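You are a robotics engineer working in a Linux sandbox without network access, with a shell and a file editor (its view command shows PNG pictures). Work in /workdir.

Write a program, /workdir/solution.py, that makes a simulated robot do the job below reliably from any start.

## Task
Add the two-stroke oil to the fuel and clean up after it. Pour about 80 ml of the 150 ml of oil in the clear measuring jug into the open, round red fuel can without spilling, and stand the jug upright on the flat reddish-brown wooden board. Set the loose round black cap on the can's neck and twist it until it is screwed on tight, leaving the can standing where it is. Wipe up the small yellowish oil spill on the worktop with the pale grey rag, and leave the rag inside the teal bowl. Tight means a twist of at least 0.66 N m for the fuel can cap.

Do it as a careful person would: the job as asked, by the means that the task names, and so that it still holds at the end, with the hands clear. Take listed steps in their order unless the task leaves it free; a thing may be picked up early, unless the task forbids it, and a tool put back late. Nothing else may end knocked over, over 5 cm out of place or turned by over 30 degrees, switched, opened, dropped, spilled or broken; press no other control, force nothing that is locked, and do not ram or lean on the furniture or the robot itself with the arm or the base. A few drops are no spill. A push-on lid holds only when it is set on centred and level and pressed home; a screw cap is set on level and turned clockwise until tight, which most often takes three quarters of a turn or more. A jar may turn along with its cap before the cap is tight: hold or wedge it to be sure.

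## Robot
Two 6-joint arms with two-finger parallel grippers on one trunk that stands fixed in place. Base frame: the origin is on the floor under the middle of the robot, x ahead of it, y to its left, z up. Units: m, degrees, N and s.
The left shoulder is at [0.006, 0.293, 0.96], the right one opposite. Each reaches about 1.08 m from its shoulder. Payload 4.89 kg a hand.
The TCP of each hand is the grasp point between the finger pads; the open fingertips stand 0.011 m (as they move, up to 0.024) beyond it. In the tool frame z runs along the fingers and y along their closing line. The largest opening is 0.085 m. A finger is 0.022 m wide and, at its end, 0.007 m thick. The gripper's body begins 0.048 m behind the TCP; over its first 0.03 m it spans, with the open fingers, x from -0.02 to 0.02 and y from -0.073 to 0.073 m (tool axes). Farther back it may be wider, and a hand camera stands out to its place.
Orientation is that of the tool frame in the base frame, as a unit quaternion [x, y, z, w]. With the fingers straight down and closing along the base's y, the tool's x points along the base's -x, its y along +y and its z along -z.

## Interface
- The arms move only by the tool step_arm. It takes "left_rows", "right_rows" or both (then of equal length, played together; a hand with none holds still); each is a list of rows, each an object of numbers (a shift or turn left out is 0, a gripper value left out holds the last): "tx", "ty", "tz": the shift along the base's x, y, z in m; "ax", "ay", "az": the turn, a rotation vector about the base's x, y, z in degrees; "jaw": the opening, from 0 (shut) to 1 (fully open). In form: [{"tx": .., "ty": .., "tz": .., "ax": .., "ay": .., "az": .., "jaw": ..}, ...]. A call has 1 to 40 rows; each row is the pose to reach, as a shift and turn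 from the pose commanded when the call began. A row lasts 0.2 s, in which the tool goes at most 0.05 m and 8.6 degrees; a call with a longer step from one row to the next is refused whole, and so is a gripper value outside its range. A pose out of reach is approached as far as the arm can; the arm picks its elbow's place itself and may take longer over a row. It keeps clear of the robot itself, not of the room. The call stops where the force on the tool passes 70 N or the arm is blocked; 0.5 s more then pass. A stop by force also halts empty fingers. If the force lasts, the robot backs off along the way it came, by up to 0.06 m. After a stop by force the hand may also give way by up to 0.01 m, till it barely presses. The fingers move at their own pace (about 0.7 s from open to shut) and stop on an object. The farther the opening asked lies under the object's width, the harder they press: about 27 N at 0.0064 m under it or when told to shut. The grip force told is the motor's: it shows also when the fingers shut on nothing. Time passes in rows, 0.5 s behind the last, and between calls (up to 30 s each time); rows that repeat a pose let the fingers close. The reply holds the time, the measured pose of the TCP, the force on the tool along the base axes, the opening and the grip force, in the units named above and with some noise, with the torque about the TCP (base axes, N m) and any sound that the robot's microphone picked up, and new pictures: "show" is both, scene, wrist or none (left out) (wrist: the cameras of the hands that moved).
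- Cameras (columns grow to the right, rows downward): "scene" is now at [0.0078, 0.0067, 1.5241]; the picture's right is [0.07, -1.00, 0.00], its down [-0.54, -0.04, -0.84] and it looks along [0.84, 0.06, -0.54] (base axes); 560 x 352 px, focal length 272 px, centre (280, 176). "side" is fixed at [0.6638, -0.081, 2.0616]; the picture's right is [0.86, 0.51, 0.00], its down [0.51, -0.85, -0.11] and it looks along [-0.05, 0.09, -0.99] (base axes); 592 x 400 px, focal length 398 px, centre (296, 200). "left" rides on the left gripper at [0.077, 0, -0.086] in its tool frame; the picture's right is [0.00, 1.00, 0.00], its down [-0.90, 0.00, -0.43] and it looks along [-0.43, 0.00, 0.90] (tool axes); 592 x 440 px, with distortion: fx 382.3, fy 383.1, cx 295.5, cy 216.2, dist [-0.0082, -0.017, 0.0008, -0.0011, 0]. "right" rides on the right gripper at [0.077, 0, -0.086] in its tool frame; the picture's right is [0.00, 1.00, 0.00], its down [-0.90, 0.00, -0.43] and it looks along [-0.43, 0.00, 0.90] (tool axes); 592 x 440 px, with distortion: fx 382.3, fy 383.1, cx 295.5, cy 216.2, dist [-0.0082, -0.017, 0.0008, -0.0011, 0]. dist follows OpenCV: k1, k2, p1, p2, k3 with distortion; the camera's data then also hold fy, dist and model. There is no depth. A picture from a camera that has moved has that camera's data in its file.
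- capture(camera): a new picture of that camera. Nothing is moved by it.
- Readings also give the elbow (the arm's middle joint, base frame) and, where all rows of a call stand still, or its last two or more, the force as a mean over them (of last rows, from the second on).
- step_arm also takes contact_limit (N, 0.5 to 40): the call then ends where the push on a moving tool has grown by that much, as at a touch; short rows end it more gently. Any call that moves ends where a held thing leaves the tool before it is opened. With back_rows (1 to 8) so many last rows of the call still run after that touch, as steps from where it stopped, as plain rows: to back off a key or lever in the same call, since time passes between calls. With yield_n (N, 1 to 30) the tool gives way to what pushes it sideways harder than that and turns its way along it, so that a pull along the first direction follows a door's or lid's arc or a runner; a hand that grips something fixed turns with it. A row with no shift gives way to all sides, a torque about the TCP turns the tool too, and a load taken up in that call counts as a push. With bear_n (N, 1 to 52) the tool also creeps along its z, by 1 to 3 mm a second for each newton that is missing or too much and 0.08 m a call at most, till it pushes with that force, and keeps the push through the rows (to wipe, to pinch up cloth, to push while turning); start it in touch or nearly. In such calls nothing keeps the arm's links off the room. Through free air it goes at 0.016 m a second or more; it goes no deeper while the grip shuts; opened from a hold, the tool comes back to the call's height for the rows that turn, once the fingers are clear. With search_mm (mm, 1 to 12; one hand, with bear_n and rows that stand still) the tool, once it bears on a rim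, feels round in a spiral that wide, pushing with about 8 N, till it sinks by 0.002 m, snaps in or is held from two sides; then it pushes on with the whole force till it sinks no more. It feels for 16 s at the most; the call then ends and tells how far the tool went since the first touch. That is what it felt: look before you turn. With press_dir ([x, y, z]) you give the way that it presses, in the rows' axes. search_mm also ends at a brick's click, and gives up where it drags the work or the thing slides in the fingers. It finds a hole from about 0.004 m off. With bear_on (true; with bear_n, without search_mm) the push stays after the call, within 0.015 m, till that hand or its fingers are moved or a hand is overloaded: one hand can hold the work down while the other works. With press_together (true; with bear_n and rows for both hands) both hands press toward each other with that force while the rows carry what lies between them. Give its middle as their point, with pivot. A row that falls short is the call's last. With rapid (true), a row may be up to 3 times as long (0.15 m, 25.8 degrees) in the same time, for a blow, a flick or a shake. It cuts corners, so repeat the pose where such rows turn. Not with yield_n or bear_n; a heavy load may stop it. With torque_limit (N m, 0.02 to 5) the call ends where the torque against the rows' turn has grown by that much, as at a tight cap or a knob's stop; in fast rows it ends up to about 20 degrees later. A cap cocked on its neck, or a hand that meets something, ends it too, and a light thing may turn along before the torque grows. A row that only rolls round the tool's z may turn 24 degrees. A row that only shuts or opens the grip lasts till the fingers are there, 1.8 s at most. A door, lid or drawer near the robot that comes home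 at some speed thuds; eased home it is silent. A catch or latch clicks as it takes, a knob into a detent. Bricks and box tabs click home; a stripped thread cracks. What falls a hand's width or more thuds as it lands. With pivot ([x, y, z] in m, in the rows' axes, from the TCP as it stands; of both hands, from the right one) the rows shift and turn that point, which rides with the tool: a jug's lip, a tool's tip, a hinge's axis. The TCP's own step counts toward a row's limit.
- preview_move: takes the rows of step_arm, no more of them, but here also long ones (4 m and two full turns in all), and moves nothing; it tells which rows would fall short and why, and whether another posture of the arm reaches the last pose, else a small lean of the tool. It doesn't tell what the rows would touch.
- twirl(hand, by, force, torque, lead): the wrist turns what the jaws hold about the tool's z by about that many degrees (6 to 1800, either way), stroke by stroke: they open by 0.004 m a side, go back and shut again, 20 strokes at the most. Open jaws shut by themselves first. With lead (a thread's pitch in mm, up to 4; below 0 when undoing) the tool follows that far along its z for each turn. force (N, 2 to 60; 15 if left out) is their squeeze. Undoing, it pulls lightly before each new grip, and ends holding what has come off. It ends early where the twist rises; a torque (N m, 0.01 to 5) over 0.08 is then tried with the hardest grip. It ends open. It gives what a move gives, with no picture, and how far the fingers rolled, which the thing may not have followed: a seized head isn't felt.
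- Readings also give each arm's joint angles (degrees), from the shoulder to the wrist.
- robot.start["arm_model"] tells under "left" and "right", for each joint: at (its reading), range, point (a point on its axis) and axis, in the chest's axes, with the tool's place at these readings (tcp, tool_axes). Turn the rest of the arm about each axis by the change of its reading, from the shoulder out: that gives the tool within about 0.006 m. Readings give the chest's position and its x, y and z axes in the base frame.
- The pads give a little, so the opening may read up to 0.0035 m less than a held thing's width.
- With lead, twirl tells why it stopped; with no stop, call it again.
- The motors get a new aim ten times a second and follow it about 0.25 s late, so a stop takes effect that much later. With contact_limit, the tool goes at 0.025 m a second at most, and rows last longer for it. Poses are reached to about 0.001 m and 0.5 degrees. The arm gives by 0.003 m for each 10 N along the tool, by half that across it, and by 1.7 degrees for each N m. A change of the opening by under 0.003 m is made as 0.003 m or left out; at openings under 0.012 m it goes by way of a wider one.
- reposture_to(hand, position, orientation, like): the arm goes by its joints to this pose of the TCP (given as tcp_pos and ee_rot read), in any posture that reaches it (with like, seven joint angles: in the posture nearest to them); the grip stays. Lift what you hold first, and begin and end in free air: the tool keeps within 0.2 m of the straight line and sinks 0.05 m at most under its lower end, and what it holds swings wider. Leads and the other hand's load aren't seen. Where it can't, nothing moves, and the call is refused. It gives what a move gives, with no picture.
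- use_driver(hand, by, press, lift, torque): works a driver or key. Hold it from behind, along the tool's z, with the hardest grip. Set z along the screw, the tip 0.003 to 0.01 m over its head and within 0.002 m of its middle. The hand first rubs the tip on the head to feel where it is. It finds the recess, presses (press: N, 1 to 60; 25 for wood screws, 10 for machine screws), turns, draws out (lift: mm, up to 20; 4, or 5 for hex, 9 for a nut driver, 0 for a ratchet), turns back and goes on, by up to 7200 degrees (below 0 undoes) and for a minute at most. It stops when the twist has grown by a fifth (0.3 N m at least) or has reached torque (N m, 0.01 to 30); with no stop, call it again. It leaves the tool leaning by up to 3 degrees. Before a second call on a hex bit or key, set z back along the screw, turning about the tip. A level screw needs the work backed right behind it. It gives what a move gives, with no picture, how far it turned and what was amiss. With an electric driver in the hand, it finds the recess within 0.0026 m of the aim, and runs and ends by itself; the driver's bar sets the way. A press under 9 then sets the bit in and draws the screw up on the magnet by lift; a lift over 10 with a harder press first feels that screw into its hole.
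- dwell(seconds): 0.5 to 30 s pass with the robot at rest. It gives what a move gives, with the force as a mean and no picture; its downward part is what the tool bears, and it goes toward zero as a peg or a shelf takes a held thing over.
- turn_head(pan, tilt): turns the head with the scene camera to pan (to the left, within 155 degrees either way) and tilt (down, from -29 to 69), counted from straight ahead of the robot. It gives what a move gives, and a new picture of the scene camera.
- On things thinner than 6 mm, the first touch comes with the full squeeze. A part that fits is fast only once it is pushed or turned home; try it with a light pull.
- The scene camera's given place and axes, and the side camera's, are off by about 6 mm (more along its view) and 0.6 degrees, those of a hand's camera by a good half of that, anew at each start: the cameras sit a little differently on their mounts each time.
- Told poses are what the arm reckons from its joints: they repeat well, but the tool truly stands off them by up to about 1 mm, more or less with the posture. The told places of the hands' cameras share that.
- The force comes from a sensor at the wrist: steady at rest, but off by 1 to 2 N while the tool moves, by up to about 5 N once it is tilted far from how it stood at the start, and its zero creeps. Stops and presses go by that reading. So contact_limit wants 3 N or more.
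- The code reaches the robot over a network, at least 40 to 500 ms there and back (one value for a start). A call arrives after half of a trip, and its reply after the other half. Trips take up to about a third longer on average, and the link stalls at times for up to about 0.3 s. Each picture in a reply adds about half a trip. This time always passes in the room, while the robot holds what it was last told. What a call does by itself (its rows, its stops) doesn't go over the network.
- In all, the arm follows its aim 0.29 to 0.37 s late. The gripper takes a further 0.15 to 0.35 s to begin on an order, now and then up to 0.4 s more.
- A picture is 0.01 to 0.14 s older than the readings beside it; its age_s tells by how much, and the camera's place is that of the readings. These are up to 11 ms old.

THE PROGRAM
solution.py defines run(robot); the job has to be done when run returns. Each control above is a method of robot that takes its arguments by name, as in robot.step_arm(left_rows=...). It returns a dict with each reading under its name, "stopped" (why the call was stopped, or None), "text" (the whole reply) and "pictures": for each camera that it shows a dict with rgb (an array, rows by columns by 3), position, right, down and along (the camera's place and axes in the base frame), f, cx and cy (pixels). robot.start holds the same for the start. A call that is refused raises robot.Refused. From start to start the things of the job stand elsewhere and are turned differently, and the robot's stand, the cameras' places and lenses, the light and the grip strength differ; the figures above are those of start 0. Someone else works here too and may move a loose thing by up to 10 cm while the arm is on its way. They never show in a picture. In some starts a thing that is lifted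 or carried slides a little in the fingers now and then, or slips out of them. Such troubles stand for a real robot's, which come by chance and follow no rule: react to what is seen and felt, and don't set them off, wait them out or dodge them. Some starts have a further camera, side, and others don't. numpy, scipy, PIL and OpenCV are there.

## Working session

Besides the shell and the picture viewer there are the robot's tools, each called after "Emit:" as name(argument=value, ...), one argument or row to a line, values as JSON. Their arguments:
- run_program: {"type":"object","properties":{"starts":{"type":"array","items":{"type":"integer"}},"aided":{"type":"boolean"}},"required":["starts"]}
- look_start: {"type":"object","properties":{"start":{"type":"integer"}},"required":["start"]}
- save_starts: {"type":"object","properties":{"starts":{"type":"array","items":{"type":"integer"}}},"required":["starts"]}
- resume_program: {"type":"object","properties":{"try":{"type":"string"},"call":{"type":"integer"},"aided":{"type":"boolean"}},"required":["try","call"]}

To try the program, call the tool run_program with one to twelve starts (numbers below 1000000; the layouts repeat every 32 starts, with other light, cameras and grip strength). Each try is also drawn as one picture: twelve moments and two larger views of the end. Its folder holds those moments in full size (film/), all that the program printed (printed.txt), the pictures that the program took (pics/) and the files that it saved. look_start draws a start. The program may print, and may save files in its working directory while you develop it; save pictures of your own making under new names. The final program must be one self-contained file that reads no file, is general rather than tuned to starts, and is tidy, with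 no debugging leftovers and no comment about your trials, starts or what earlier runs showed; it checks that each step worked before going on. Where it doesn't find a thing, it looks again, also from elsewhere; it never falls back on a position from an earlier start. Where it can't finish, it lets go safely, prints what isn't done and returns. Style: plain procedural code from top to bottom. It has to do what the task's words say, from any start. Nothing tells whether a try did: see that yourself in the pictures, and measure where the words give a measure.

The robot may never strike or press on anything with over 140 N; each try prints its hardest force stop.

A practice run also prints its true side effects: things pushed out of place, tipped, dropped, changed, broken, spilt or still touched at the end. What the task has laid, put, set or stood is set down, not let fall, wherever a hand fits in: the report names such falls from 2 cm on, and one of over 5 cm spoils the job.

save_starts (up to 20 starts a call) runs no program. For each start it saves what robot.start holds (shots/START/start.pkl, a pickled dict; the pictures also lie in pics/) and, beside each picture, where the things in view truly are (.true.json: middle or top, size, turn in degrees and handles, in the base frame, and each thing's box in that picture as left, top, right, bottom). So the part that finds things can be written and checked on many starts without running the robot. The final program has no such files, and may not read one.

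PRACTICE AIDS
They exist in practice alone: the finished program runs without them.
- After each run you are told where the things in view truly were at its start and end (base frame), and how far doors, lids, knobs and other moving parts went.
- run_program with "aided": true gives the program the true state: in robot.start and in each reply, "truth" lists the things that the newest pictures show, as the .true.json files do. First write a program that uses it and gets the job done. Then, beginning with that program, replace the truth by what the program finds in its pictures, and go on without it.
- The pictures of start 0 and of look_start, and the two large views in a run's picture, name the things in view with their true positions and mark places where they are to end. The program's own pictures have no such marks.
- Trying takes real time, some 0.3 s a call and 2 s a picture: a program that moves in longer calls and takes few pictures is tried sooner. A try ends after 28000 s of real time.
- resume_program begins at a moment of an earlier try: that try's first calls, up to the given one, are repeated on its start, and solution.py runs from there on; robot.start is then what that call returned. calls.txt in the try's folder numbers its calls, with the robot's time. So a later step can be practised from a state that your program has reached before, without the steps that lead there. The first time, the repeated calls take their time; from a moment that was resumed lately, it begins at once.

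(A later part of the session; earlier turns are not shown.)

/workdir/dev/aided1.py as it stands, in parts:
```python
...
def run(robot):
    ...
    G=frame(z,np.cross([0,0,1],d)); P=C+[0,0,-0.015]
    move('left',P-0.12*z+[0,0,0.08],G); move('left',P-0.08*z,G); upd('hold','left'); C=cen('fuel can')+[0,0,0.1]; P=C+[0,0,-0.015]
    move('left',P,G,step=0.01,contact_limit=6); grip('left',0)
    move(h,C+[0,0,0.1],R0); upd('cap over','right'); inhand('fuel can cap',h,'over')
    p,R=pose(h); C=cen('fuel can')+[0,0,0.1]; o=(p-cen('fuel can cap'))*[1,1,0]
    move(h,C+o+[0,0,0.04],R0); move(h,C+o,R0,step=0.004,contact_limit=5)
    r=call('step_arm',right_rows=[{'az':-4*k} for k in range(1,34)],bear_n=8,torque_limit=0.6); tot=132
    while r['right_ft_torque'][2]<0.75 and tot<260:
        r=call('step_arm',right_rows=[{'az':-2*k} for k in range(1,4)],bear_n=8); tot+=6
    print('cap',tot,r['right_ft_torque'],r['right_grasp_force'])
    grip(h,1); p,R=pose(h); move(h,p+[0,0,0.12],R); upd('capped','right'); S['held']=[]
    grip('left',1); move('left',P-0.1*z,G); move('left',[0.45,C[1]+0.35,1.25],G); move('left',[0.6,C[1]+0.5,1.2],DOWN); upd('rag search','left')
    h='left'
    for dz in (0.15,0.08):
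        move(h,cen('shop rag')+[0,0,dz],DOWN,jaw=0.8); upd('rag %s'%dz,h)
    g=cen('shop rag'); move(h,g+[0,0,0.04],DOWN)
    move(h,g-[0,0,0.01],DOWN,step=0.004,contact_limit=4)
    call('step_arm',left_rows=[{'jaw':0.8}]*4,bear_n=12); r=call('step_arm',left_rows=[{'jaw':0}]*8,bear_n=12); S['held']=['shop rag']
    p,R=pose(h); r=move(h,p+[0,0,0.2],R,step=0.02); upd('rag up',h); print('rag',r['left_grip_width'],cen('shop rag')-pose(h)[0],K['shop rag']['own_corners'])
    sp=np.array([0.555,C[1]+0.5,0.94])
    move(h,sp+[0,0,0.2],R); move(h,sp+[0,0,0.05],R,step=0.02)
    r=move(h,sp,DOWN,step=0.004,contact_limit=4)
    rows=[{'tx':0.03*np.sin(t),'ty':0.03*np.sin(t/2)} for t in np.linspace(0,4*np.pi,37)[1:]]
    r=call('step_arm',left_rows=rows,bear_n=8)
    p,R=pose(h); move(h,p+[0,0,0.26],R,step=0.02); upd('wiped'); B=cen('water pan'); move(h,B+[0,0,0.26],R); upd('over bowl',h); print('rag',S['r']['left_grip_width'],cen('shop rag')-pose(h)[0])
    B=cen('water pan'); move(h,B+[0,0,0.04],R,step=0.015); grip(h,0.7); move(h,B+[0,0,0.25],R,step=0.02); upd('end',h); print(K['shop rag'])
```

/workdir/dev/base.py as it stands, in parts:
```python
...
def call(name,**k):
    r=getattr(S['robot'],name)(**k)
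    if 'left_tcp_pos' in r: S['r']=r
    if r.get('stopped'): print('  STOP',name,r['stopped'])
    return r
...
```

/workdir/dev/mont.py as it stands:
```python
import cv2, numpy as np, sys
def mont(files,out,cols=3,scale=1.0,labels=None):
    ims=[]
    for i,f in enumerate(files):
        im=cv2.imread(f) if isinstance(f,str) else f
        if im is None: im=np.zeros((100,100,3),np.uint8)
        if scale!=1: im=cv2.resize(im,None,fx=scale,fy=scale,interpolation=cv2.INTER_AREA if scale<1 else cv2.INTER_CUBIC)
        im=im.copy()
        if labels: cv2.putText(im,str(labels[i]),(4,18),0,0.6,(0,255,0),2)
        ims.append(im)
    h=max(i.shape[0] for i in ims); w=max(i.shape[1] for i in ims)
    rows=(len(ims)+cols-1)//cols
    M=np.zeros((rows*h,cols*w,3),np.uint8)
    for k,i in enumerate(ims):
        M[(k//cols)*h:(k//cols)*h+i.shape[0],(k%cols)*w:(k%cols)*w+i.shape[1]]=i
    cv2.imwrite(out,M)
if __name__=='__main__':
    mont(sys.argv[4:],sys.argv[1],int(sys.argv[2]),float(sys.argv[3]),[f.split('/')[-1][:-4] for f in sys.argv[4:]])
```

Emit:
run_program(
  starts=[1,2,3,4],
  aided=true,
)

```text
start 1: the program ran to its end; ended at 169 s after 104 calls; force stops 0; side effects: none; picture: runs/009_start1/film.png
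truly, at the start (base frame, m): measuring jug middle [0.54, 0.055, 1.012], turned -90.0 degrees; fuel can middle [0.57, -0.15, 1.04], turned -90.0 degrees; cedar plaque middle [0.77, -0.21, 0.949], turned -90.0 degrees; shop rag middle [0.747, 0.353, 0.944], its own corners [[0.68, 0.423, 0.941], [0.679, 0.416, 0.942], [0.679, 0.412, 0.944], [0.688, 0.417, 0.946]], 29% lying open; water pan top [0.8, 0.09, 0.944], turned -90.0 degrees
truly, at the end (base frame, m): measuring jug middle [0.766, -0.223, 1.031], turned -73.0 degrees; fuel can middle [0.57, -0.151, 1.04], turned -89.0 degrees; cedar plaque middle [0.77, -0.21, 0.949], turned -90.0 degrees; shop rag middle [0.808, 0.092, 0.966], its own corners [[0.836, 0.117, 0.945], [0.744, 0.115, 0.946], [0.734, 0.109, 0.946], [0.747, 0.123, 0.945]], 20% lying open; water pan top [0.8, 0.09, 0.944], turned -90.0 degrees; fuel can cap middle [0.57, -0.151, 1.151], turned 105.0 degrees; water pan middle [0.8, 0.09, 0.968], turned -90.0 degrees; wax tin middle [0.97, -0.1, 0.956], turned -90.0 degrees; rafter square middle [1.065, 0.151, 0.946], turned -85.0 degrees; drill chuck wheel middle [0.87, 0.446, 1.138], turned to -0.0 degrees (shut 0.0, open 360.0); hex bolt middle [1.028, 0.332, 0.949], turned -50.0 degrees; wax applicator middle [0.97, -0.23, 0.968], turned -90.0 degrees; pack release latch middle [0.87, 0.477, 1.004], turned to -0.0 degrees (shut 0.0, open 25.0); webbing tape roll middle [1.195, -0.02, 1.309], turned -90.0 degrees
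truly, parts that move: drill chuck wheel turns from 0 (shut) to 360 (open) degrees: -0 at the start, -0 to -0 on the way, -0 at the end; drill trigger slides from 0 (shut) to 8 (open) mm: -0 at the start, -0 to -0 on the way, -0 at the end; pack release latch turns from 0 (shut) to 25 (open) degrees: -0 at the start, -0 to -0 on the way, -0 at the end
SLID 54 measuring jug [0.0242 0.0793 0.0192] [0.0271 0.0785 0.0213] -93.0 53 0.0097 t 32.5
SLID above board measuring jug [0.027  0.0799 0.0207] [0.0293 0.0791 0.0218] -77.0 8 0.0097 t 53.8
  STOP step_arm stopped in row 8 (right hand): the force on the tool changed by as much as was asked; the commanded pose now lies on the row's line, as far along as the tool got
  STOP step_arm stopped in row 6 (right hand): the force on the tool changed by as much as was asked; the commanded pose now lies on the row's line, as far along as the tool got
cap 168 [-0.05, 0.41, 0.97] 39.9
  STOP step_arm stopped in row 9 (left hand): the force on the tool changed by as much as was asked; the commanded pose now lies on the row's line, as far along as the tool got
rag 0.0076 [ 0.0061 -0.0012 -0.0497] [[0.761, 0.364, 1.0], [0.685, 0.37, 1.087], [0.682, 0.372, 1.097], [0.695, 0.383, 1.101]]
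  STOP step_arm stopped in row 3 (left hand): the force on the tool changed by as much as was asked; the commanded pose now lies on the row's line, as far along as the tool got
rag 0.0076 [ 0.0092 -0.0016 -0.0513]
{'name': 'shop rag', 'centre': [0.808, 0.092, 0.966], 'corners': [[0.861, 0.041, 0.945], [0.871, 0.149, 0.962], [0.734, 0.109, 0.946], [0.735, 0.057, 0.945]], 'top_z': 1.004, 'own_corners': [[0.836, 0.117, 0.945], [0.744, 0.115, 0.946], [0.734, 0.109, 0.946], [0.747, 0.123, 0.945]], 'lies_open': 0.2}

start 2: the program ran to its end; ended at 164 s after 103 calls; force stops 0; side effects: none; picture: runs/009_start2/film.png
truly, at the start (base frame, m): measuring jug middle [0.54, 0.005, 1.012], turned -90.0 degrees; fuel can middle [0.57, -0.2, 1.04], turned -90.0 degrees; cedar plaque middle [0.77, -0.26, 0.949], turned -90.0 degrees; shop rag middle [0.747, 0.303, 0.944], its own corners [[0.68, 0.373, 0.941], [0.679, 0.366, 0.942], [0.679, 0.362, 0.944], [0.688, 0.367, 0.946]], 29% lying open; water pan top [0.8, 0.04, 0.944], turned -90.0 degrees
truly, at the end (base frame, m): measuring jug middle [0.774, -0.274, 1.031], turned -77.0 degrees; fuel can middle [0.571, -0.2, 1.04], turned -89.0 degrees; cedar plaque middle [0.77, -0.26, 0.949], turned -90.0 degrees; shop rag middle [0.813, 0.039, 0.964], its own corners [[0.858, 0.085, 0.945], [0.748, 0.05, 0.945], [0.747, 0.067, 0.945], [0.763, 0.064, 0.945]], 22% lying open; water pan top [0.8, 0.04, 0.944], turned -90.0 degrees; fuel can cap middle [0.571, -0.2, 1.151], turned 112.0 degrees; water pan middle [0.8, 0.04, 0.968], turned -90.0 degrees; wax tin middle [0.97, -0.15, 0.956], turned -90.0 degrees; rafter square middle [1.065, 0.101, 0.946], turned -85.0 degrees; drill chuck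 wheel middle [0.87, 0.396, 1.138], turned to -0.0 degrees (shut 0.0, open 360.0); hex bolt middle [1.028, 0.282, 0.949], turned -50.0 degrees; wax applicator middle [0.97, -0.28, 0.968], turned -90.0 degrees; pack release latch middle [0.87, 0.427, 1.004], turned to -0.0 degrees (shut 0.0, open 25.0); butt hinge middle [1.12, 0.3, 0.945], turned -80.0 degrees; drill driver middle [0.87, 0.485, 1.077], turned -90.0 degrees
truly, parts that move: drill chuck wheel turns from 0 (shut) to 360 (open) degrees: -0 at the start, -0 to -0 on the way, -0 at the end; drill trigger slides from 0 (shut) to 8 (open) mm: -0 at the start, -0 to -0 on the way, -0 at the end; pack release latch turns from 0 (shut) to 25 (open) degrees: -0 at the start, -0 to -0 on the way, -0 at the end
SLID over measuring jug [0.0231 0.0803 0.0207] [0.0259 0.0799 0.0214] -92.0 0 0.0097 t 24.4
  STOP step_arm stopped in row 12 (right hand): the force on the tool changed by as much as was asked; the commanded pose now lies on the row's line, as far along as the tool got
  STOP step_arm stopped in row 6 (right hand): the force on the tool changed by as much as was asked; the commanded pose now lies on the row's line, as far along as the tool got
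cap 162 [0.12, 0.09, 1.15] 37.9
  STOP step_arm stopped in row 8 (left hand): the force on the tool changed by as much as was asked; the commanded pose now lies on the row's line, as far along as the tool got
rag 0.0074 [ 0.0062 -0.0006 -0.0497] [[0.767, 0.312, 0.998], [0.686, 0.32, 1.084], [0.683, 0.322, 1.094], [0.696, 0.331, 1.099]]
  STOP step_arm stopped in row 3 (left hand): the force on the tool changed by as much as was asked; the commanded pose now lies on the row's line, as far along as the tool got
rag 0.007 [ 0.0156 -0.0008 -0.0491]
{'name': 'shop rag', 'centre': [0.813, 0.039, 0.964], 'corners': [[0.873, -0.014, 0.945], [0.899, 0.085, 0.96], [0.747, 0.067, 0.945], [0.738, -0.011, 0.945]], 'top_z': 0.998, 'own_corners': [[0.858, 0.085, 0.945], [0.748, 0.05, 0.945], [0.747, 0.067, 0.945], [0.763, 0.064, 0.945]], 'lies_open': 0.22}

start 3: the program ran to its end; ended at 184 s after 103 calls; force stops 0; side effects: none; picture: runs/009_start3/film.png
truly, at the start (base frame, m): measuring jug middle [0.54, 0.155, 1.012], turned -90.0 degrees; fuel can middle [0.57, -0.05, 1.04], turned -90.0 degrees; cedar plaque middle [0.77, -0.11, 0.949], turned -90.0 degrees; shop rag middle [0.747, 0.453, 0.944], its own corners [[0.68, 0.523, 0.941], [0.678, 0.516, 0.942], [0.679, 0.512, 0.944], [0.688, 0.517, 0.946]], 29% lying open; water pan top [0.8, 0.19, 0.944], turned -90.0 degrees
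truly, at the end (base frame, m): measuring jug middle [0.773, -0.123, 1.031], turned -75.0 degrees; fuel can middle [0.57, -0.05, 1.04], turned -89.0 degrees; cedar plaque middle [0.77, -0.11, 0.949], turned -90.0 degrees; shop rag middle [0.806, 0.186, 0.966], its own corners [[0.846, 0.191, 0.945], [0.741, 0.194, 0.945], [0.733, 0.203, 0.945], [0.745, 0.227, 0.945]], 18% lying open; water pan top [0.8, 0.19, 0.944], turned -90.0 degrees; fuel can cap middle [0.57, -0.05, 1.151], turned 112.0 degrees; water pan middle [0.8, 0.19, 0.968], turned -90.0 degrees; wax tin middle [0.97, 0.0, 0.956], turned -90.0 degrees; rafter square middle [1.065, 0.251, 0.946], turned -85.0 degrees; drill chuck wheel middle [0.87, 0.546, 1.138], turned to -0.0 degrees (shut 0.0, open 360.0); hex bolt middle [1.028, 0.432, 0.949], turned -50.0 degrees; webbing tape roll middle [1.195, 0.08, 1.309], turned -90.0 degrees; wax applicator middle [0.97, -0.13, 0.968], turned -90.0 degrees; pack release latch middle [0.87, 0.577, 1.004], turned to -0.0 degrees (shut 0.0, open 25.0)
truly, parts that move: drill chuck wheel turns from 0 (shut) to 360 (open) degrees: -0 at the start, -0 to -0 on the way, -0 at the end; drill trigger slides from 0 (shut) to 8 (open) mm: -0 at the start, -0 to -0 on the way, -0 at the end; pack release latch turns from 0 (shut) to 25 (open) degrees: -0 at the start, -0 to -0 on the way, -0 at the end
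  STOP step_arm stopped in row 14 (right hand): the force on the tool changed by as much as was asked; the commanded pose now lies on the row's line, as far along as the tool got
  STOP step_arm stopped in row 6 (right hand): the force on the tool changed by as much as was asked; the commanded pose now lies on the row's line, as far along as the tool got
cap 162 [-0.16, 0.12, 1.23] 41.0
  STOP step_arm stopped in row 8 (left hand): the force on the tool changed by as much as was asked; the commanded pose now lies on the row's line, as far along as the tool got
rag 0.0072 [ 0.0052  0.0001 -0.0503] [[0.766, 0.462, 0.998], [0.684, 0.473, 1.087], [0.682, 0.479, 1.098], [0.697, 0.489, 1.102]]
  STOP step_arm stopped in row 4 (left hand): the force on the tool changed by as much as was asked; the commanded pose now lies on the row's line, as far along as the tool got
rag 0.0072 [ 0.009  -0.0001 -0.0508]
{'name': 'shop rag', 'centre': [0.806, 0.186, 0.966], 'corners': [[0.867, 0.147, 0.945], [0.864, 0.229, 0.947], [0.745, 0.227, 0.945], [0.74, 0.139, 0.945]], 'top_z': 1.003, 'own_corners': [[0.846, 0.191, 0.945], [0.741, 0.194, 0.945], [0.733, 0.203, 0.945], [0.745, 0.227, 0.945]], 'lies_open': 0.18}

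start 4: the program ran to its end; ended at 200 s after 103 calls; force stops 0; side effects: none; picture: runs/009_start4/film.png
truly, at the start (base frame, m): measuring jug middle [0.54, 0.055, 1.012], turned -90.0 degrees; fuel can middle [0.57, -0.15, 1.04], turned -90.0 degrees; cedar plaque middle [0.77, -0.21, 0.949], turned -90.0 degrees; shop rag middle [0.747, 0.353, 0.944], its own corners [[0.68, 0.423, 0.941], [0.679, 0.416, 0.942], [0.679, 0.412, 0.944], [0.688, 0.417, 0.946]], 29% lying open; water pan top [0.8, 0.09, 0.944], turned -90.0 degrees
truly, at the end (base frame, m): measuring jug middle [0.773, -0.224, 1.031], turned -75.0 degrees; fuel can middle [0.57, -0.15, 1.04], turned -89.0 degrees; cedar plaque middle [0.77, -0.21, 0.949], turned -90.0 degrees; shop rag middle [0.807, 0.089, 0.965], its own corners [[0.789, 0.12, 0.945], [0.754, 0.119, 0.953], [0.745, 0.128, 0.945], [0.758, 0.122, 0.946]], 17% lying open; water pan top [0.8, 0.09, 0.944], turned -90.0 degrees; fuel can cap middle [0.57, -0.15, 1.151], turned 112.0 degrees; water pan middle [0.8, 0.09, 0.968], turned -90.0 degrees; wax tin middle [0.97, -0.1, 0.956], turned -90.0 degrees; rafter square middle [1.065, 0.151, 0.946], turned -85.0 degrees; drill chuck wheel middle [0.87, 0.446, 1.138], turned to -0.0 degrees (shut 0.0, open 360.0); hex bolt middle [1.028, 0.332, 0.949], turned -50.0 degrees; wax applicator middle [0.97, -0.23, 0.968], turned -90.0 degrees; pack release latch middle [0.87, 0.477, 1.004], turned to -0.0 degrees (shut 0.0, open 25.0); webbing tape roll middle [1.195, -0.02, 1.309], turned -90.0 degrees; packing tape roll middle [1.188, 0.13, 1.369], turned -90.0 degrees
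truly, parts that move: drill chuck wheel turns from 0 (shut) to 360 (open) degrees: -0 at the start, -0 to -0 on the way, -0 at the end; drill trigger slides from 0 (shut) to 8 (open) mm: -0 at the start, -0 to -0 on the way, -0 at the end; pack release latch turns from 0 (shut) to 25 (open) degrees: -0 at the start, -0 to -0 on the way, -0 at the end
  STOP step_arm stopped in row 14 (right hand): the force on the tool changed by as much as was asked; the commanded pose now lies on the row's line, as far along as the tool got
  STOP step_arm stopped in row 6 (right hand): the force on the tool changed by as much as was asked; the commanded pose now lies on the row's line, as far along as the tool got
cap 162 [-0.01, 0.05, 1.34] 42.2
  STOP step_arm stopped in row 9 (left hand): the force on the tool changed by as much as was asked; the commanded pose now lies on the row's line, as far along as the tool got
rag 0.0072 [ 0.0048 -0.0006 -0.0483] [[0.755, 0.369, 1.003], [0.685, 0.367, 1.083], [0.683, 0.374, 1.095], [0.695, 0.381, 1.099]]
  STOP step_arm stopped in row 4 (left hand): the force on the tool changed by as much as was asked; the commanded pose now lies on the row's line, as far along as the tool got
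rag 0.0068 [ 0.0059 -0.0017 -0.0501]
{'name': 'shop rag', 'centre': [0.807, 0.089, 0.965], 'corners': [[0.884, 0.104, 0.951], [0.745, 0.128, 0.945], [0.735, 0.05, 0.945], [0.863, 0.037, 0.945]], 'top_z': 1.003, 'own_corners': [[0.789, 0.12, 0.945], [0.754, 0.119, 0.953], [0.745, 0.128, 0.945], [0.758, 0.122, 0.946]], 'lies_open': 0.17}
```

```bash
cd /workdir; sed -i "s/if r.get('stopped'): print('  STOP',name,r\['stopped'\])/if r.get('stopped') and 'as much as was asked' not in r['stopped']: print('  STOP',name,r['stopped'][:150],r.get('t'))/" dev/base.py; sed -i "s/; print(K\['shop rag'\])//; s/,K\['shop rag'\]\['own_corners'\])/)/; s/rows=\[{'az':-2\*k} for k in range(1,4)\],bear_n=8); tot+=6/rows=[{'az':-1*k} for k in range(1,3)],bear_n=8); tot+=2/" dev/aided1.py; cp dev/aided1.py solution.py
```

```text
(no output)
```

Emit:
run_program(
  starts=[5,6,7,8,9,10,11,12],
  aided=true,
)

```text
start 5: the program ran to its end; ended at 177 s after 116 calls; force stops 0; side effects: none; picture: runs/010_start5/film.png
truly, at the start (base frame, m): measuring jug middle [0.54, 0.055, 1.012], turned -90.0 degrees; fuel can middle [0.57, -0.15, 1.04], turned -90.0 degrees; cedar plaque middle [0.77, -0.21, 0.949], turned -90.0 degrees; shop rag middle [0.747, 0.353, 0.944], its own corners [[0.68, 0.423, 0.941], [0.678, 0.416, 0.942], [0.679, 0.412, 0.944], [0.688, 0.417, 0.946]], 29% lying open; water pan top [0.8, 0.09, 0.944], turned -90.0 degrees
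truly, at the end (base frame, m): measuring jug middle [0.774, -0.224, 1.031], turned -75.0 degrees; fuel can middle [0.569, -0.151, 1.04], turned -90.0 degrees; cedar plaque middle [0.77, -0.21, 0.949], turned -90.0 degrees; shop rag middle [0.81, 0.09, 0.967], its own corners [[0.847, 0.109, 0.952], [0.754, 0.106, 0.95], [0.747, 0.128, 0.945], [0.752, 0.135, 0.947]], 18% lying open; water pan top [0.8, 0.09, 0.944], turned -90.0 degrees; fuel can cap middle [0.569, -0.151, 1.151], turned 104.0 degrees; water pan middle [0.8, 0.09, 0.968], turned -90.0 degrees; wax tin middle [0.97, -0.1, 0.956], turned -90.0 degrees; rafter square middle [1.065, 0.151, 0.946], turned -85.0 degrees; drill chuck wheel middle [0.87, 0.446, 1.138], turned to -0.0 degrees (shut 0.0, open 360.0); hex bolt middle [1.028, 0.332, 0.949], turned -50.0 degrees; wax applicator middle [0.97, -0.23, 0.968], turned -90.0 degrees; pack release latch middle [0.87, 0.477, 1.004], turned to -0.0 degrees (shut 0.0, open 25.0); webbing tape roll middle [1.195, -0.02, 1.309], turned -90.0 degrees
truly, parts that move: drill chuck wheel turns from 0 (shut) to 360 (open) degrees: -0 at the start, -0 to -0 on the way, -0 at the end; pack release latch turns from 0 (shut) to 25 (open) degrees: -0 at the start, -0 to -0 on the way, -0 at the end; drill trigger slides from 0 (shut) to 8 (open) mm: -0 at the start, -0 to -0 on the way, -0 at the end
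cap 168 [-0.08, 0.16, 0.82] 27.2
rag 0.0073 [ 0.0083  0.0016 -0.0546]
rag 0.0073 [ 0.0126 -0.0011 -0.0535]

start 6: the program ran to its end; ended at 177 s after 112 calls; force stops 0; side effects: none; picture: runs/010_start6/film.png
truly, at the start (base frame, m): measuring jug middle [0.54, 0.105, 1.012], turned -90.0 degrees; fuel can middle [0.57, -0.1, 1.04], turned -90.0 degrees; cedar plaque middle [0.77, -0.16, 0.949], turned -90.0 degrees; shop rag middle [0.747, 0.403, 0.944], its own corners [[0.68, 0.473, 0.941], [0.679, 0.466, 0.942], [0.679, 0.462, 0.944], [0.688, 0.467, 0.946]], 29% lying open; water pan top [0.8, 0.14, 0.944], turned -90.0 degrees
truly, at the end (base frame, m): measuring jug middle [0.772, -0.174, 1.031], turned -74.0 degrees; fuel can middle [0.57, -0.101, 1.04], turned -90.0 degrees; cedar plaque middle [0.77, -0.16, 0.949], turned -90.0 degrees; shop rag middle [0.807, 0.14, 0.967], its own corners [[0.844, 0.153, 0.945], [0.75, 0.159, 0.946], [0.738, 0.161, 0.948], [0.745, 0.172, 0.945]], 18% lying open; water pan top [0.8, 0.14, 0.944], turned -90.0 degrees; fuel can cap middle [0.57, -0.101, 1.151], turned 112.0 degrees; water pan middle [0.8, 0.14, 0.968], turned -90.0 degrees; wax tin middle [0.97, -0.05, 0.956], turned -90.0 degrees; rafter square middle [1.065, 0.201, 0.946], turned -85.0 degrees; drill chuck wheel middle [0.87, 0.496, 1.138], turned to -0.0 degrees (shut 0.0, open 360.0); hex bolt middle [1.028, 0.382, 0.949], turned -50.0 degrees; wax applicator middle [0.97, -0.18, 0.968], turned -90.0 degrees; pack release latch middle [0.87, 0.527, 1.004], turned to -0.0 degrees (shut 0.0, open 25.0); webbing tape roll middle [1.195, 0.03, 1.309], turned -90.0 degrees; packing tape roll middle [1.188, 0.18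, 1.369], turned -90.0 degrees
truly, parts that move: drill chuck wheel turns from 0 (shut) to 360 (open) degrees: -0 at the start, -0 to -0 on the way, -0 at the end; drill trigger slides from 0 (shut) to 8 (open) mm: -0 at the start, -0 to -0 on the way, -0 at the end; pack release latch turns from 0 (shut) to 25 (open) degrees: -0 at the start, -0 to -0 on the way, -0 at the end
SLID up fuel can cap [-0.      0.0003  0.0124] [ 0.0003 -0.0003  0.0182] -90.0 0 0.0655 t 81.3
cap 160 [0.08, 0.11, 0.8] 25.1
rag 0.0079 [ 0.0083  0.0026 -0.0522]
rag 0.0079 [ 0.0103  0.0027 -0.0535]

start 7: the program ran to its end; ended at 207 s after 112 calls; force stops 0; side effects: none; picture: runs/010_start7/film.png
truly, at the start (base frame, m): measuring jug middle [0.54, 0.055, 1.012], turned -90.0 degrees; fuel can middle [0.57, -0.15, 1.04], turned -90.0 degrees; cedar plaque middle [0.77, -0.21, 0.949], turned -90.0 degrees; shop rag middle [0.747, 0.353, 0.944], its own corners [[0.68, 0.423, 0.941], [0.678, 0.416, 0.942], [0.679, 0.412, 0.944], [0.688, 0.417, 0.946]], 29% lying open; water pan top [0.8, 0.09, 0.944], turned -90.0 degrees
truly, at the end (base frame, m): measuring jug middle [0.774, -0.223, 1.031], turned -75.0 degrees; fuel can middle [0.57, -0.15, 1.04], turned -89.0 degrees; cedar plaque middle [0.77, -0.21, 0.949], turned -90.0 degrees; shop rag middle [0.806, 0.074, 0.964], its own corners [[0.832, 0.131, 0.945], [0.748, 0.078, 0.945], [0.752, 0.132, 0.945], [0.749, 0.133, 0.947]], 21% lying open; water pan top [0.8, 0.09, 0.944], turned -90.0 degrees; fuel can cap middle [0.57, -0.15, 1.151], turned 113.0 degrees; water pan middle [0.8, 0.09, 0.968], turned -90.0 degrees; wax tin middle [0.97, -0.1, 0.956], turned -90.0 degrees; rafter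 square middle [1.065, 0.151, 0.946], turned -85.0 degrees; drill chuck wheel middle [0.87, 0.446, 1.138], turned to -0.0 degrees (shut 0.0, open 360.0); hex bolt middle [1.028, 0.332, 0.949], turned -50.0 degrees; wax applicator middle [0.97, -0.23, 0.968], turned -90.0 degrees; pack release latch middle [0.87, 0.477, 1.004], turned to -0.0 degrees (shut 0.0, open 25.0); webbing tape roll middle [1.195, -0.02, 1.309], turned -90.0 degrees
truly, parts that move: drill chuck wheel turns from 0 (shut) to 360 (open) degrees: -0 at the start, -0 to -0 on the way, -0 at the end; drill trigger slides from 0 (shut) to 8 (open) mm: -0 at the start, -0 to -0 on the way, -0 at the end; pack release latch turns from 0 (shut) to 25 (open) degrees: -0 at the start, -0 to -0 on the way, -0 at the end
cap 160 [-0.06, 0.12, 0.93] 34.7
rag 0.0076 [ 0.0032 -0.0009 -0.0486]
rag 0.0076 [ 0.0104 -0.0037 -0.0496]

start 8: the program ran to its end; ended at 212 s after 114 calls; force stops 0; side effects: none; picture: runs/010_start8/film.png
truly, at the start (base frame, m): measuring jug middle [0.54, 0.055, 1.012], turned -90.0 degrees; fuel can middle [0.57, -0.15, 1.04], turned -90.0 degrees; cedar plaque middle [0.77, -0.21, 0.949], turned -90.0 degrees; shop rag middle [0.747, 0.353, 0.944], its own corners [[0.68, 0.423, 0.941], [0.679, 0.416, 0.942], [0.679, 0.412, 0.944], [0.688, 0.417, 0.946]], 29% lying open; water pan top [0.8, 0.09, 0.944], turned -90.0 degrees
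truly, at the end (base frame, m): measuring jug middle [0.773, -0.224, 1.031], turned -74.0 degrees; fuel can middle [0.57, -0.151, 1.04], turned -91.0 degrees; cedar plaque middle [0.77, -0.21, 0.949], turned -90.0 degrees; shop rag middle [0.809, 0.09, 0.967], its own corners [[0.831, 0.141, 0.945], [0.758, 0.087, 0.947], [0.74, 0.135, 0.948], [0.744, 0.134, 0.95]], 20% lying open; water pan top [0.8, 0.09, 0.944], turned -90.0 degrees; fuel can cap middle [0.57, -0.151, 1.151], turned 113.0 degrees; water pan middle [0.8, 0.09, 0.968], turned -90.0 degrees; wax tin middle [0.97, -0.1, 0.956], turned -90.0 degrees; rafter square middle [1.065, 0.151, 0.946], turned -85.0 degrees; drill chuck wheel middle [0.87, 0.446, 1.138], turned to -0.0 degrees (shut 0.0, open 360.0); hex bolt middle [1.028, 0.332, 0.949], turned -50.0 degrees; wax applicator middle [0.97, -0.23, 0.968], turned -90.0 degrees; pack release latch middle [0.87, 0.477, 1.004], turned to -0.0 degrees (shut 0.0, open 25.0); webbing tape roll middle [1.195, -0.02, 1.309], turned -90.0 degrees
truly, parts that move: drill chuck wheel turns from 0 (shut) to 360 (open) degrees: -0 at the start, -0 to -0 on the way, -0 at the end; pack release latch turns from 0 (shut) to 25 (open) degrees: -0 at the start, -0 to -0 on the way, -0 at the end; drill trigger slides from 0 (shut) to 8 (open) mm: -0 at the start, -0 to -0 on the way, -0 at the end
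  STOP step_arm stopped in row 33 (right hand): the torque grew by the amount asked; the commanded pose is now the measured one 125.6
cap 164 [-0.01, 0.0, 0.77] 36.7
rag 0.007 [ 0.0067  0.0017 -0.0514]
rag 0.007 [ 0.0076  0.0017 -0.0501]

start 9: the program ran to its end; ended at 250 s after 162 calls; force stops 0; side effects: oil jug tipped; spilled 50 ml or g; oil jug was dropped, not set down; something was spilt; picture: runs/010_start9/film.png
truly, at the start (base frame, m): measuring jug middle [0.54, 0.055, 1.012], turned -90.0 degrees; fuel can middle [0.57, -0.15, 1.04], turned -90.0 degrees; cedar plaque middle [0.77, -0.21, 0.949], turned -90.0 degrees; shop rag middle [0.747, 0.353, 0.944], its own corners [[0.68, 0.423, 0.941], [0.679, 0.416, 0.942], [0.679, 0.412, 0.944], [0.688, 0.417, 0.946]], 29% lying open; water pan top [0.8, 0.09, 0.944], turned -90.0 degrees
truly, at the end (base frame, m): measuring jug middle [0.897, -0.392, 0.988], turned -56.0 degrees; fuel can middle [0.57, -0.151, 1.04], turned -89.0 degrees; cedar plaque middle [0.77, -0.21, 0.949], turned -90.0 degrees; shop rag middle [0.81, 0.092, 0.969], its own corners [[0.84, 0.127, 0.963], [0.75, 0.111, 0.946], [0.738, 0.11, 0.946], [0.745, 0.116, 0.945]], 18% lying open; water pan top [0.8, 0.09, 0.944], turned -90.0 degrees; water pan middle [0.8, 0.09, 0.968], turned -90.0 degrees; wax tin middle [0.97, -0.1, 0.956], turned -90.0 degrees; rafter square middle [1.065, 0.151, 0.946], turned -85.0 degrees; drill chuck wheel middle [0.87, 0.446, 1.138], turned to -0.0 degrees (shut 0.0, open 360.0); hex bolt middle [1.028, 0.332, 0.949], turned -50.0 degrees; fuel can cap middle [0.551, -0.33, 0.95], turned -90.0 degrees; wax applicator middle [0.97, -0.23, 0.968], turned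 -90.0 degrees; pack release latch middle [0.87, 0.477, 1.004], turned to -0.0 degrees (shut 0.0, open 25.0); webbing tape roll middle [1.195, -0.02, 1.309], turned -90.0 degrees
truly, parts that move: drill chuck wheel turns from 0 (shut) to 360 (open) degrees: -0 at the start, -0 to -0 on the way, -0 at the end; drill trigger slides from 0 (shut) to 8 (open) mm: -0 at the start, -0 to -0 on the way, -0 at the end; pack release latch turns from 0 (shut) to 25 (open) degrees: -0 at the start, -0 to -0 on the way, -0 at the end
SLID low measuring jug [0.0252 0.0795 0.0205] [0.0304 0.0795 0.0213] -77.0 7 0.01 t 61.7
MOVED capsearch measuring jug [0.725, -0.253, 1.042] -> [0.897, -0.392, 0.988] -90.0 -56.0 t 74.2
  STOP step_arm stopped in row 3 (right hand): the held thing left the tool; the commanded pose is now the measured one 95.9
SLID over fuel can cap [0.0003 0.0005 0.014 ] [0.1793 0.0196 0.2897] -90.0 0 0.0 t 105.1
cap 260 [0.02, 0.03, 0.0] 17.5
rag 0.0076 [ 0.0088  0.001  -0.0535]
rag 0.0076 [ 0.0132  0.0006 -0.0525]

start 10: the program ran to its end; ended at 182 s after 116 calls; force stops 0; side effects: none; picture: runs/010_start10/film.png
truly, at the start (base frame, m): measuring jug middle [0.54, 0.105, 1.012], turned -90.0 degrees; fuel can middle [0.57, -0.1, 1.04], turned -90.0 degrees; cedar plaque middle [0.77, -0.16, 0.949], turned -90.0 degrees; shop rag middle [0.747, 0.403, 0.944], its own corners [[0.68, 0.473, 0.941], [0.679, 0.466, 0.942], [0.679, 0.462, 0.944], [0.688, 0.467, 0.946]], 29% lying open; water pan top [0.8, 0.14, 0.944], turned -90.0 degrees
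truly, at the end (base frame, m): measuring jug middle [0.773, -0.173, 1.031], turned -74.0 degrees; fuel can middle [0.57, -0.1, 1.04], turned -90.0 degrees; cedar plaque middle [0.77, -0.16, 0.949], turned -90.0 degrees; shop rag middle [0.817, 0.141, 0.958], its own corners [[0.813, 0.231, 0.945], [0.762, 0.169, 0.945], [0.764, 0.197, 0.945], [0.777, 0.199, 0.946]], 23% lying open; water pan top [0.8, 0.14, 0.944], turned -90.0 degrees; fuel can cap middle [0.57, -0.1, 1.151], turned 104.0 degrees; water pan middle [0.8, 0.14, 0.968], turned -90.0 degrees; wax tin middle [0.97, -0.05, 0.956], turned -90.0 degrees; rafter square middle [1.065, 0.201, 0.946], turned -85.0 degrees; hex bolt middle [1.028, 0.382, 0.949], turned -50.0 degrees; wax applicator middle [0.97, -0.18, 0.968], turned -90.0 degrees; pack release latch middle [0.87, 0.527, 1.004], turned to -0.0 degrees (shut 0.0, open 25.0); webbing tape roll middle [1.195, 0.03, 1.309], turned -90.0 degrees; packing tape roll middle [1.188, 0.18, 1.369], turned -90.0 degrees
truly, parts that move: drill chuck wheel turns from 0 (shut) to 360 (open) degrees: -0 at the start, -0 to -0 on the way, -0 at the end; drill trigger slides from 0 (shut) to 8 (open) mm: -0 at the start, -0 to -0 on the way, -0 at the end; pack release latch turns from 0 (shut) to 25 (open) degrees: -0 at the start, -0 to -0 on the way, -0 at the end
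cap 168 [0.02, 0.16, 0.79] 23.4
rag 0.008 [ 0.0063  0.0054 -0.0513]
rag 0.008 [ 0.0054  0.0053 -0.0518]

start 11: the program ran to its end; ended at 171 s after 111 calls; force stops 0; side effects: none; picture: runs/010_start11/film.png
truly, at the start (base frame, m): measuring jug middle [0.54, 0.055, 1.012], turned -90.0 degrees; fuel can middle [0.57, -0.15, 1.04], turned -90.0 degrees; cedar plaque middle [0.77, -0.21, 0.949], turned -90.0 degrees; shop rag middle [0.747, 0.353, 0.944], its own corners [[0.68, 0.423, 0.941], [0.679, 0.416, 0.942], [0.679, 0.412, 0.944], [0.688, 0.417, 0.946]], 29% lying open; water pan top [0.8, 0.09, 0.944], turned -90.0 degrees
truly, at the end (base frame, m): measuring jug middle [0.77, -0.223, 1.031], turned -76.0 degrees; fuel can middle [0.57, -0.151, 1.04], turned -90.0 degrees; cedar plaque middle [0.77, -0.21, 0.949], turned -90.0 degrees; shop rag middle [0.802, 0.093, 0.966], its own corners [[0.827, 0.112, 0.945], [0.734, 0.116, 0.945], [0.732, 0.113, 0.946], [0.743, 0.127, 0.945]], 19% lying open; water pan top [0.8, 0.09, 0.944], turned -90.0 degrees; fuel can cap middle [0.57, -0.151, 1.151], turned 115.0 degrees; water pan middle [0.8, 0.09, 0.968], turned -90.0 degrees; wax tin middle [0.97, -0.1, 0.956], turned -90.0 degrees; rafter square middle [1.065, 0.151, 0.946], turned -85.0 degrees; drill chuck wheel middle [0.87, 0.446, 1.138], turned to -0.0 degrees (shut 0.0, open 360.0); hex bolt middle [1.028, 0.332, 0.949], turned -50.0 degrees; wax applicator middle [0.97, -0.23, 0.968], turned -90.0 degrees; pack release latch middle [0.87, 0.477, 1.004], turned to -0.0 degrees (shut 0.0, open 25.0); webbing tape roll middle [1.195, -0.02, 1.309], turned -90.0 degrees
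truly, parts that move: drill chuck wheel turns from 0 (shut) to 360 (open) degrees: -0 at the start, -0 to -0 on the way, -0 at the end; drill trigger slides from 0 (shut) to 8 (open) mm: -0 at the start, -0 to -0 on the way, -0 at the end; pack release latch turns from 0 (shut) to 25 (open) degrees: -0 at the start, -0 to -0 on the way, -0 at the end
SLID lift2 measuring jug [0.0231 0.081  0.0208] [0.0293 0.0806 0.0212] -92.0 5 0.0101 t 20.9
cap 158 [0.06, 0.08, 0.79] 40.2
rag 0.0073 [ 0.0051 -0.0009 -0.049 ]
rag 0.0073 [ 0.0054 -0.0013 -0.0509]

start 12: the program ran to its end; ended at 179 s after 115 calls; force stops 0; side effects: none; picture: runs/010_start12/film.png
truly, at the start (base frame, m): measuring jug middle [0.54, 0.105, 1.012], turned -90.0 degrees; fuel can middle [0.57, -0.1, 1.04], turned -90.0 degrees; cedar plaque middle [0.77, -0.16, 0.949], turned -90.0 degrees; shop rag middle [0.747, 0.403, 0.944], its own corners [[0.68, 0.473, 0.941], [0.679, 0.466, 0.942], [0.679, 0.462, 0.944], [0.688, 0.467, 0.946]], 29% lying open; water pan top [0.8, 0.14, 0.944], turned -90.0 degrees
truly, at the end (base frame, m): measuring jug middle [0.765, -0.172, 1.031], turned -74.0 degrees; fuel can middle [0.57, -0.1, 1.04], turned -91.0 degrees; cedar plaque middle [0.77, -0.16, 0.949], turned -90.0 degrees; shop rag middle [0.811, 0.128, 0.968], its own corners [[0.859, 0.149, 0.945], [0.77, 0.114, 0.945], [0.749, 0.174, 0.945], [0.762, 0.177, 0.945]], 17% lying open; water pan top [0.8, 0.14, 0.944], turned -90.0 degrees; fuel can cap middle [0.57, -0.1, 1.151], turned 113.0 degrees; water pan middle [0.8, 0.14, 0.968], turned -90.0 degrees; wax tin middle [0.97, -0.05, 0.956], turned -90.0 degrees; rafter square middle [1.065, 0.201, 0.946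], turned -85.0 degrees; drill chuck wheel middle [0.87, 0.496, 1.138], turned to -0.0 degrees (shut 0.0, open 360.0); hex bolt middle [1.028, 0.382, 0.949], turned -50.0 degrees; wax applicator middle [0.97, -0.18, 0.968], turned -90.0 degrees; pack release latch middle [0.87, 0.527, 1.004], turned to -0.0 degrees (shut 0.0, open 25.0); webbing tape roll middle [1.195, 0.03, 1.309], turned -90.0 degrees
truly, parts that move: drill chuck wheel turns from 0 (shut) to 360 (open) degrees: -0 at the start, -0 to -0 on the way, -0 at the end; drill trigger slides from 0 (shut) to 8 (open) mm: -0 at the start, -0 to -0 on the way, -0 at the end; pack release latch turns from 0 (shut) to 25 (open) degrees: -0 at the start, -0 to -0 on the way, -0 at the end
SLID over measuring jug [0.0248 0.0803 0.0193] [0.0303 0.0795 0.0202] -92.0 5 0.0096 t 25.7
SLID up fuel can cap [-0.      0.0009  0.0134] [0.0001 0.0011 0.0169] -90.0 0 0.0655 t 79.6
  STOP step_arm stopped in row 33 (right hand): the torque grew by the amount asked; the commanded pose is now the measured one 103.5
cap 166 [-0.07, 0.12, 0.97] 41.6
rag 0.0072 [ 0.0055 -0.0027 -0.0496]
rag 0.0072 [ 0.0147 -0.0029 -0.0494]
```

```bash
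cd /workdir/runs/010_start9; sed -n 28,52p calls.txt | tr '\n' ';'; ls pics | grep png | tr '\n' ' '
```

```text
28 36.5 s capture;29 42.7 s step_arm;30 46.4 s dwell;31 46.7 s capture;32 55.2 s step_arm;33 55.5 s capture;34 58.5 s step_arm;35 58.8 s capture;36 59.1 s capture;37 61.7 s step_arm;38 62.0 s capture;39 64.6 s step_arm;40 66.0 s step_arm;41 68.2 s step_arm;42 68.5 s capture;43 71.2 s step_arm;44 74.2 s step_arm;45 74.5 s capture;46 78.1 s step_arm;47 78.3 s capture;48 79.9 s step_arm;49 80.1 s capture;50 81.5 s step_arm;51 81.7 s capture;52 84.2 s step_arm;000_left.png 000_right.png 000_scene.png 000_side.png 001_scene.png 004_left.png 008_right.png 011_right.png 013_right.png 015_right.png 018_right.png 020_right.png 022_right.png 025_right.png 026_scene.png 028_right.png 029_scene.png 032_right.png 033_scene.png 037_right.png 040_right.png 042_right.png 043_scene.png 045_right.png 050_right.png 054_right.png 057_right.png 059_right.png 061_right.png 064_right.png 066_right.png 069_right.png 070_scene.png 074_left.png 079_right.png 159_right.png 165_left.png 167_left.png 170_left.png 177_left.png 184_scene.png 186_left.png 190_left.png 
```

```bash
cd /workdir/runs/010_start9/pics; python3 ../../../dev/mont.py /workdir/dev/m.png 4 0.75 022_right.png 042_right.png 045_right.png 050_right.png 064_right.png 066_right.png 069_right.png 070_scene.png
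```

```text
(no output)
```

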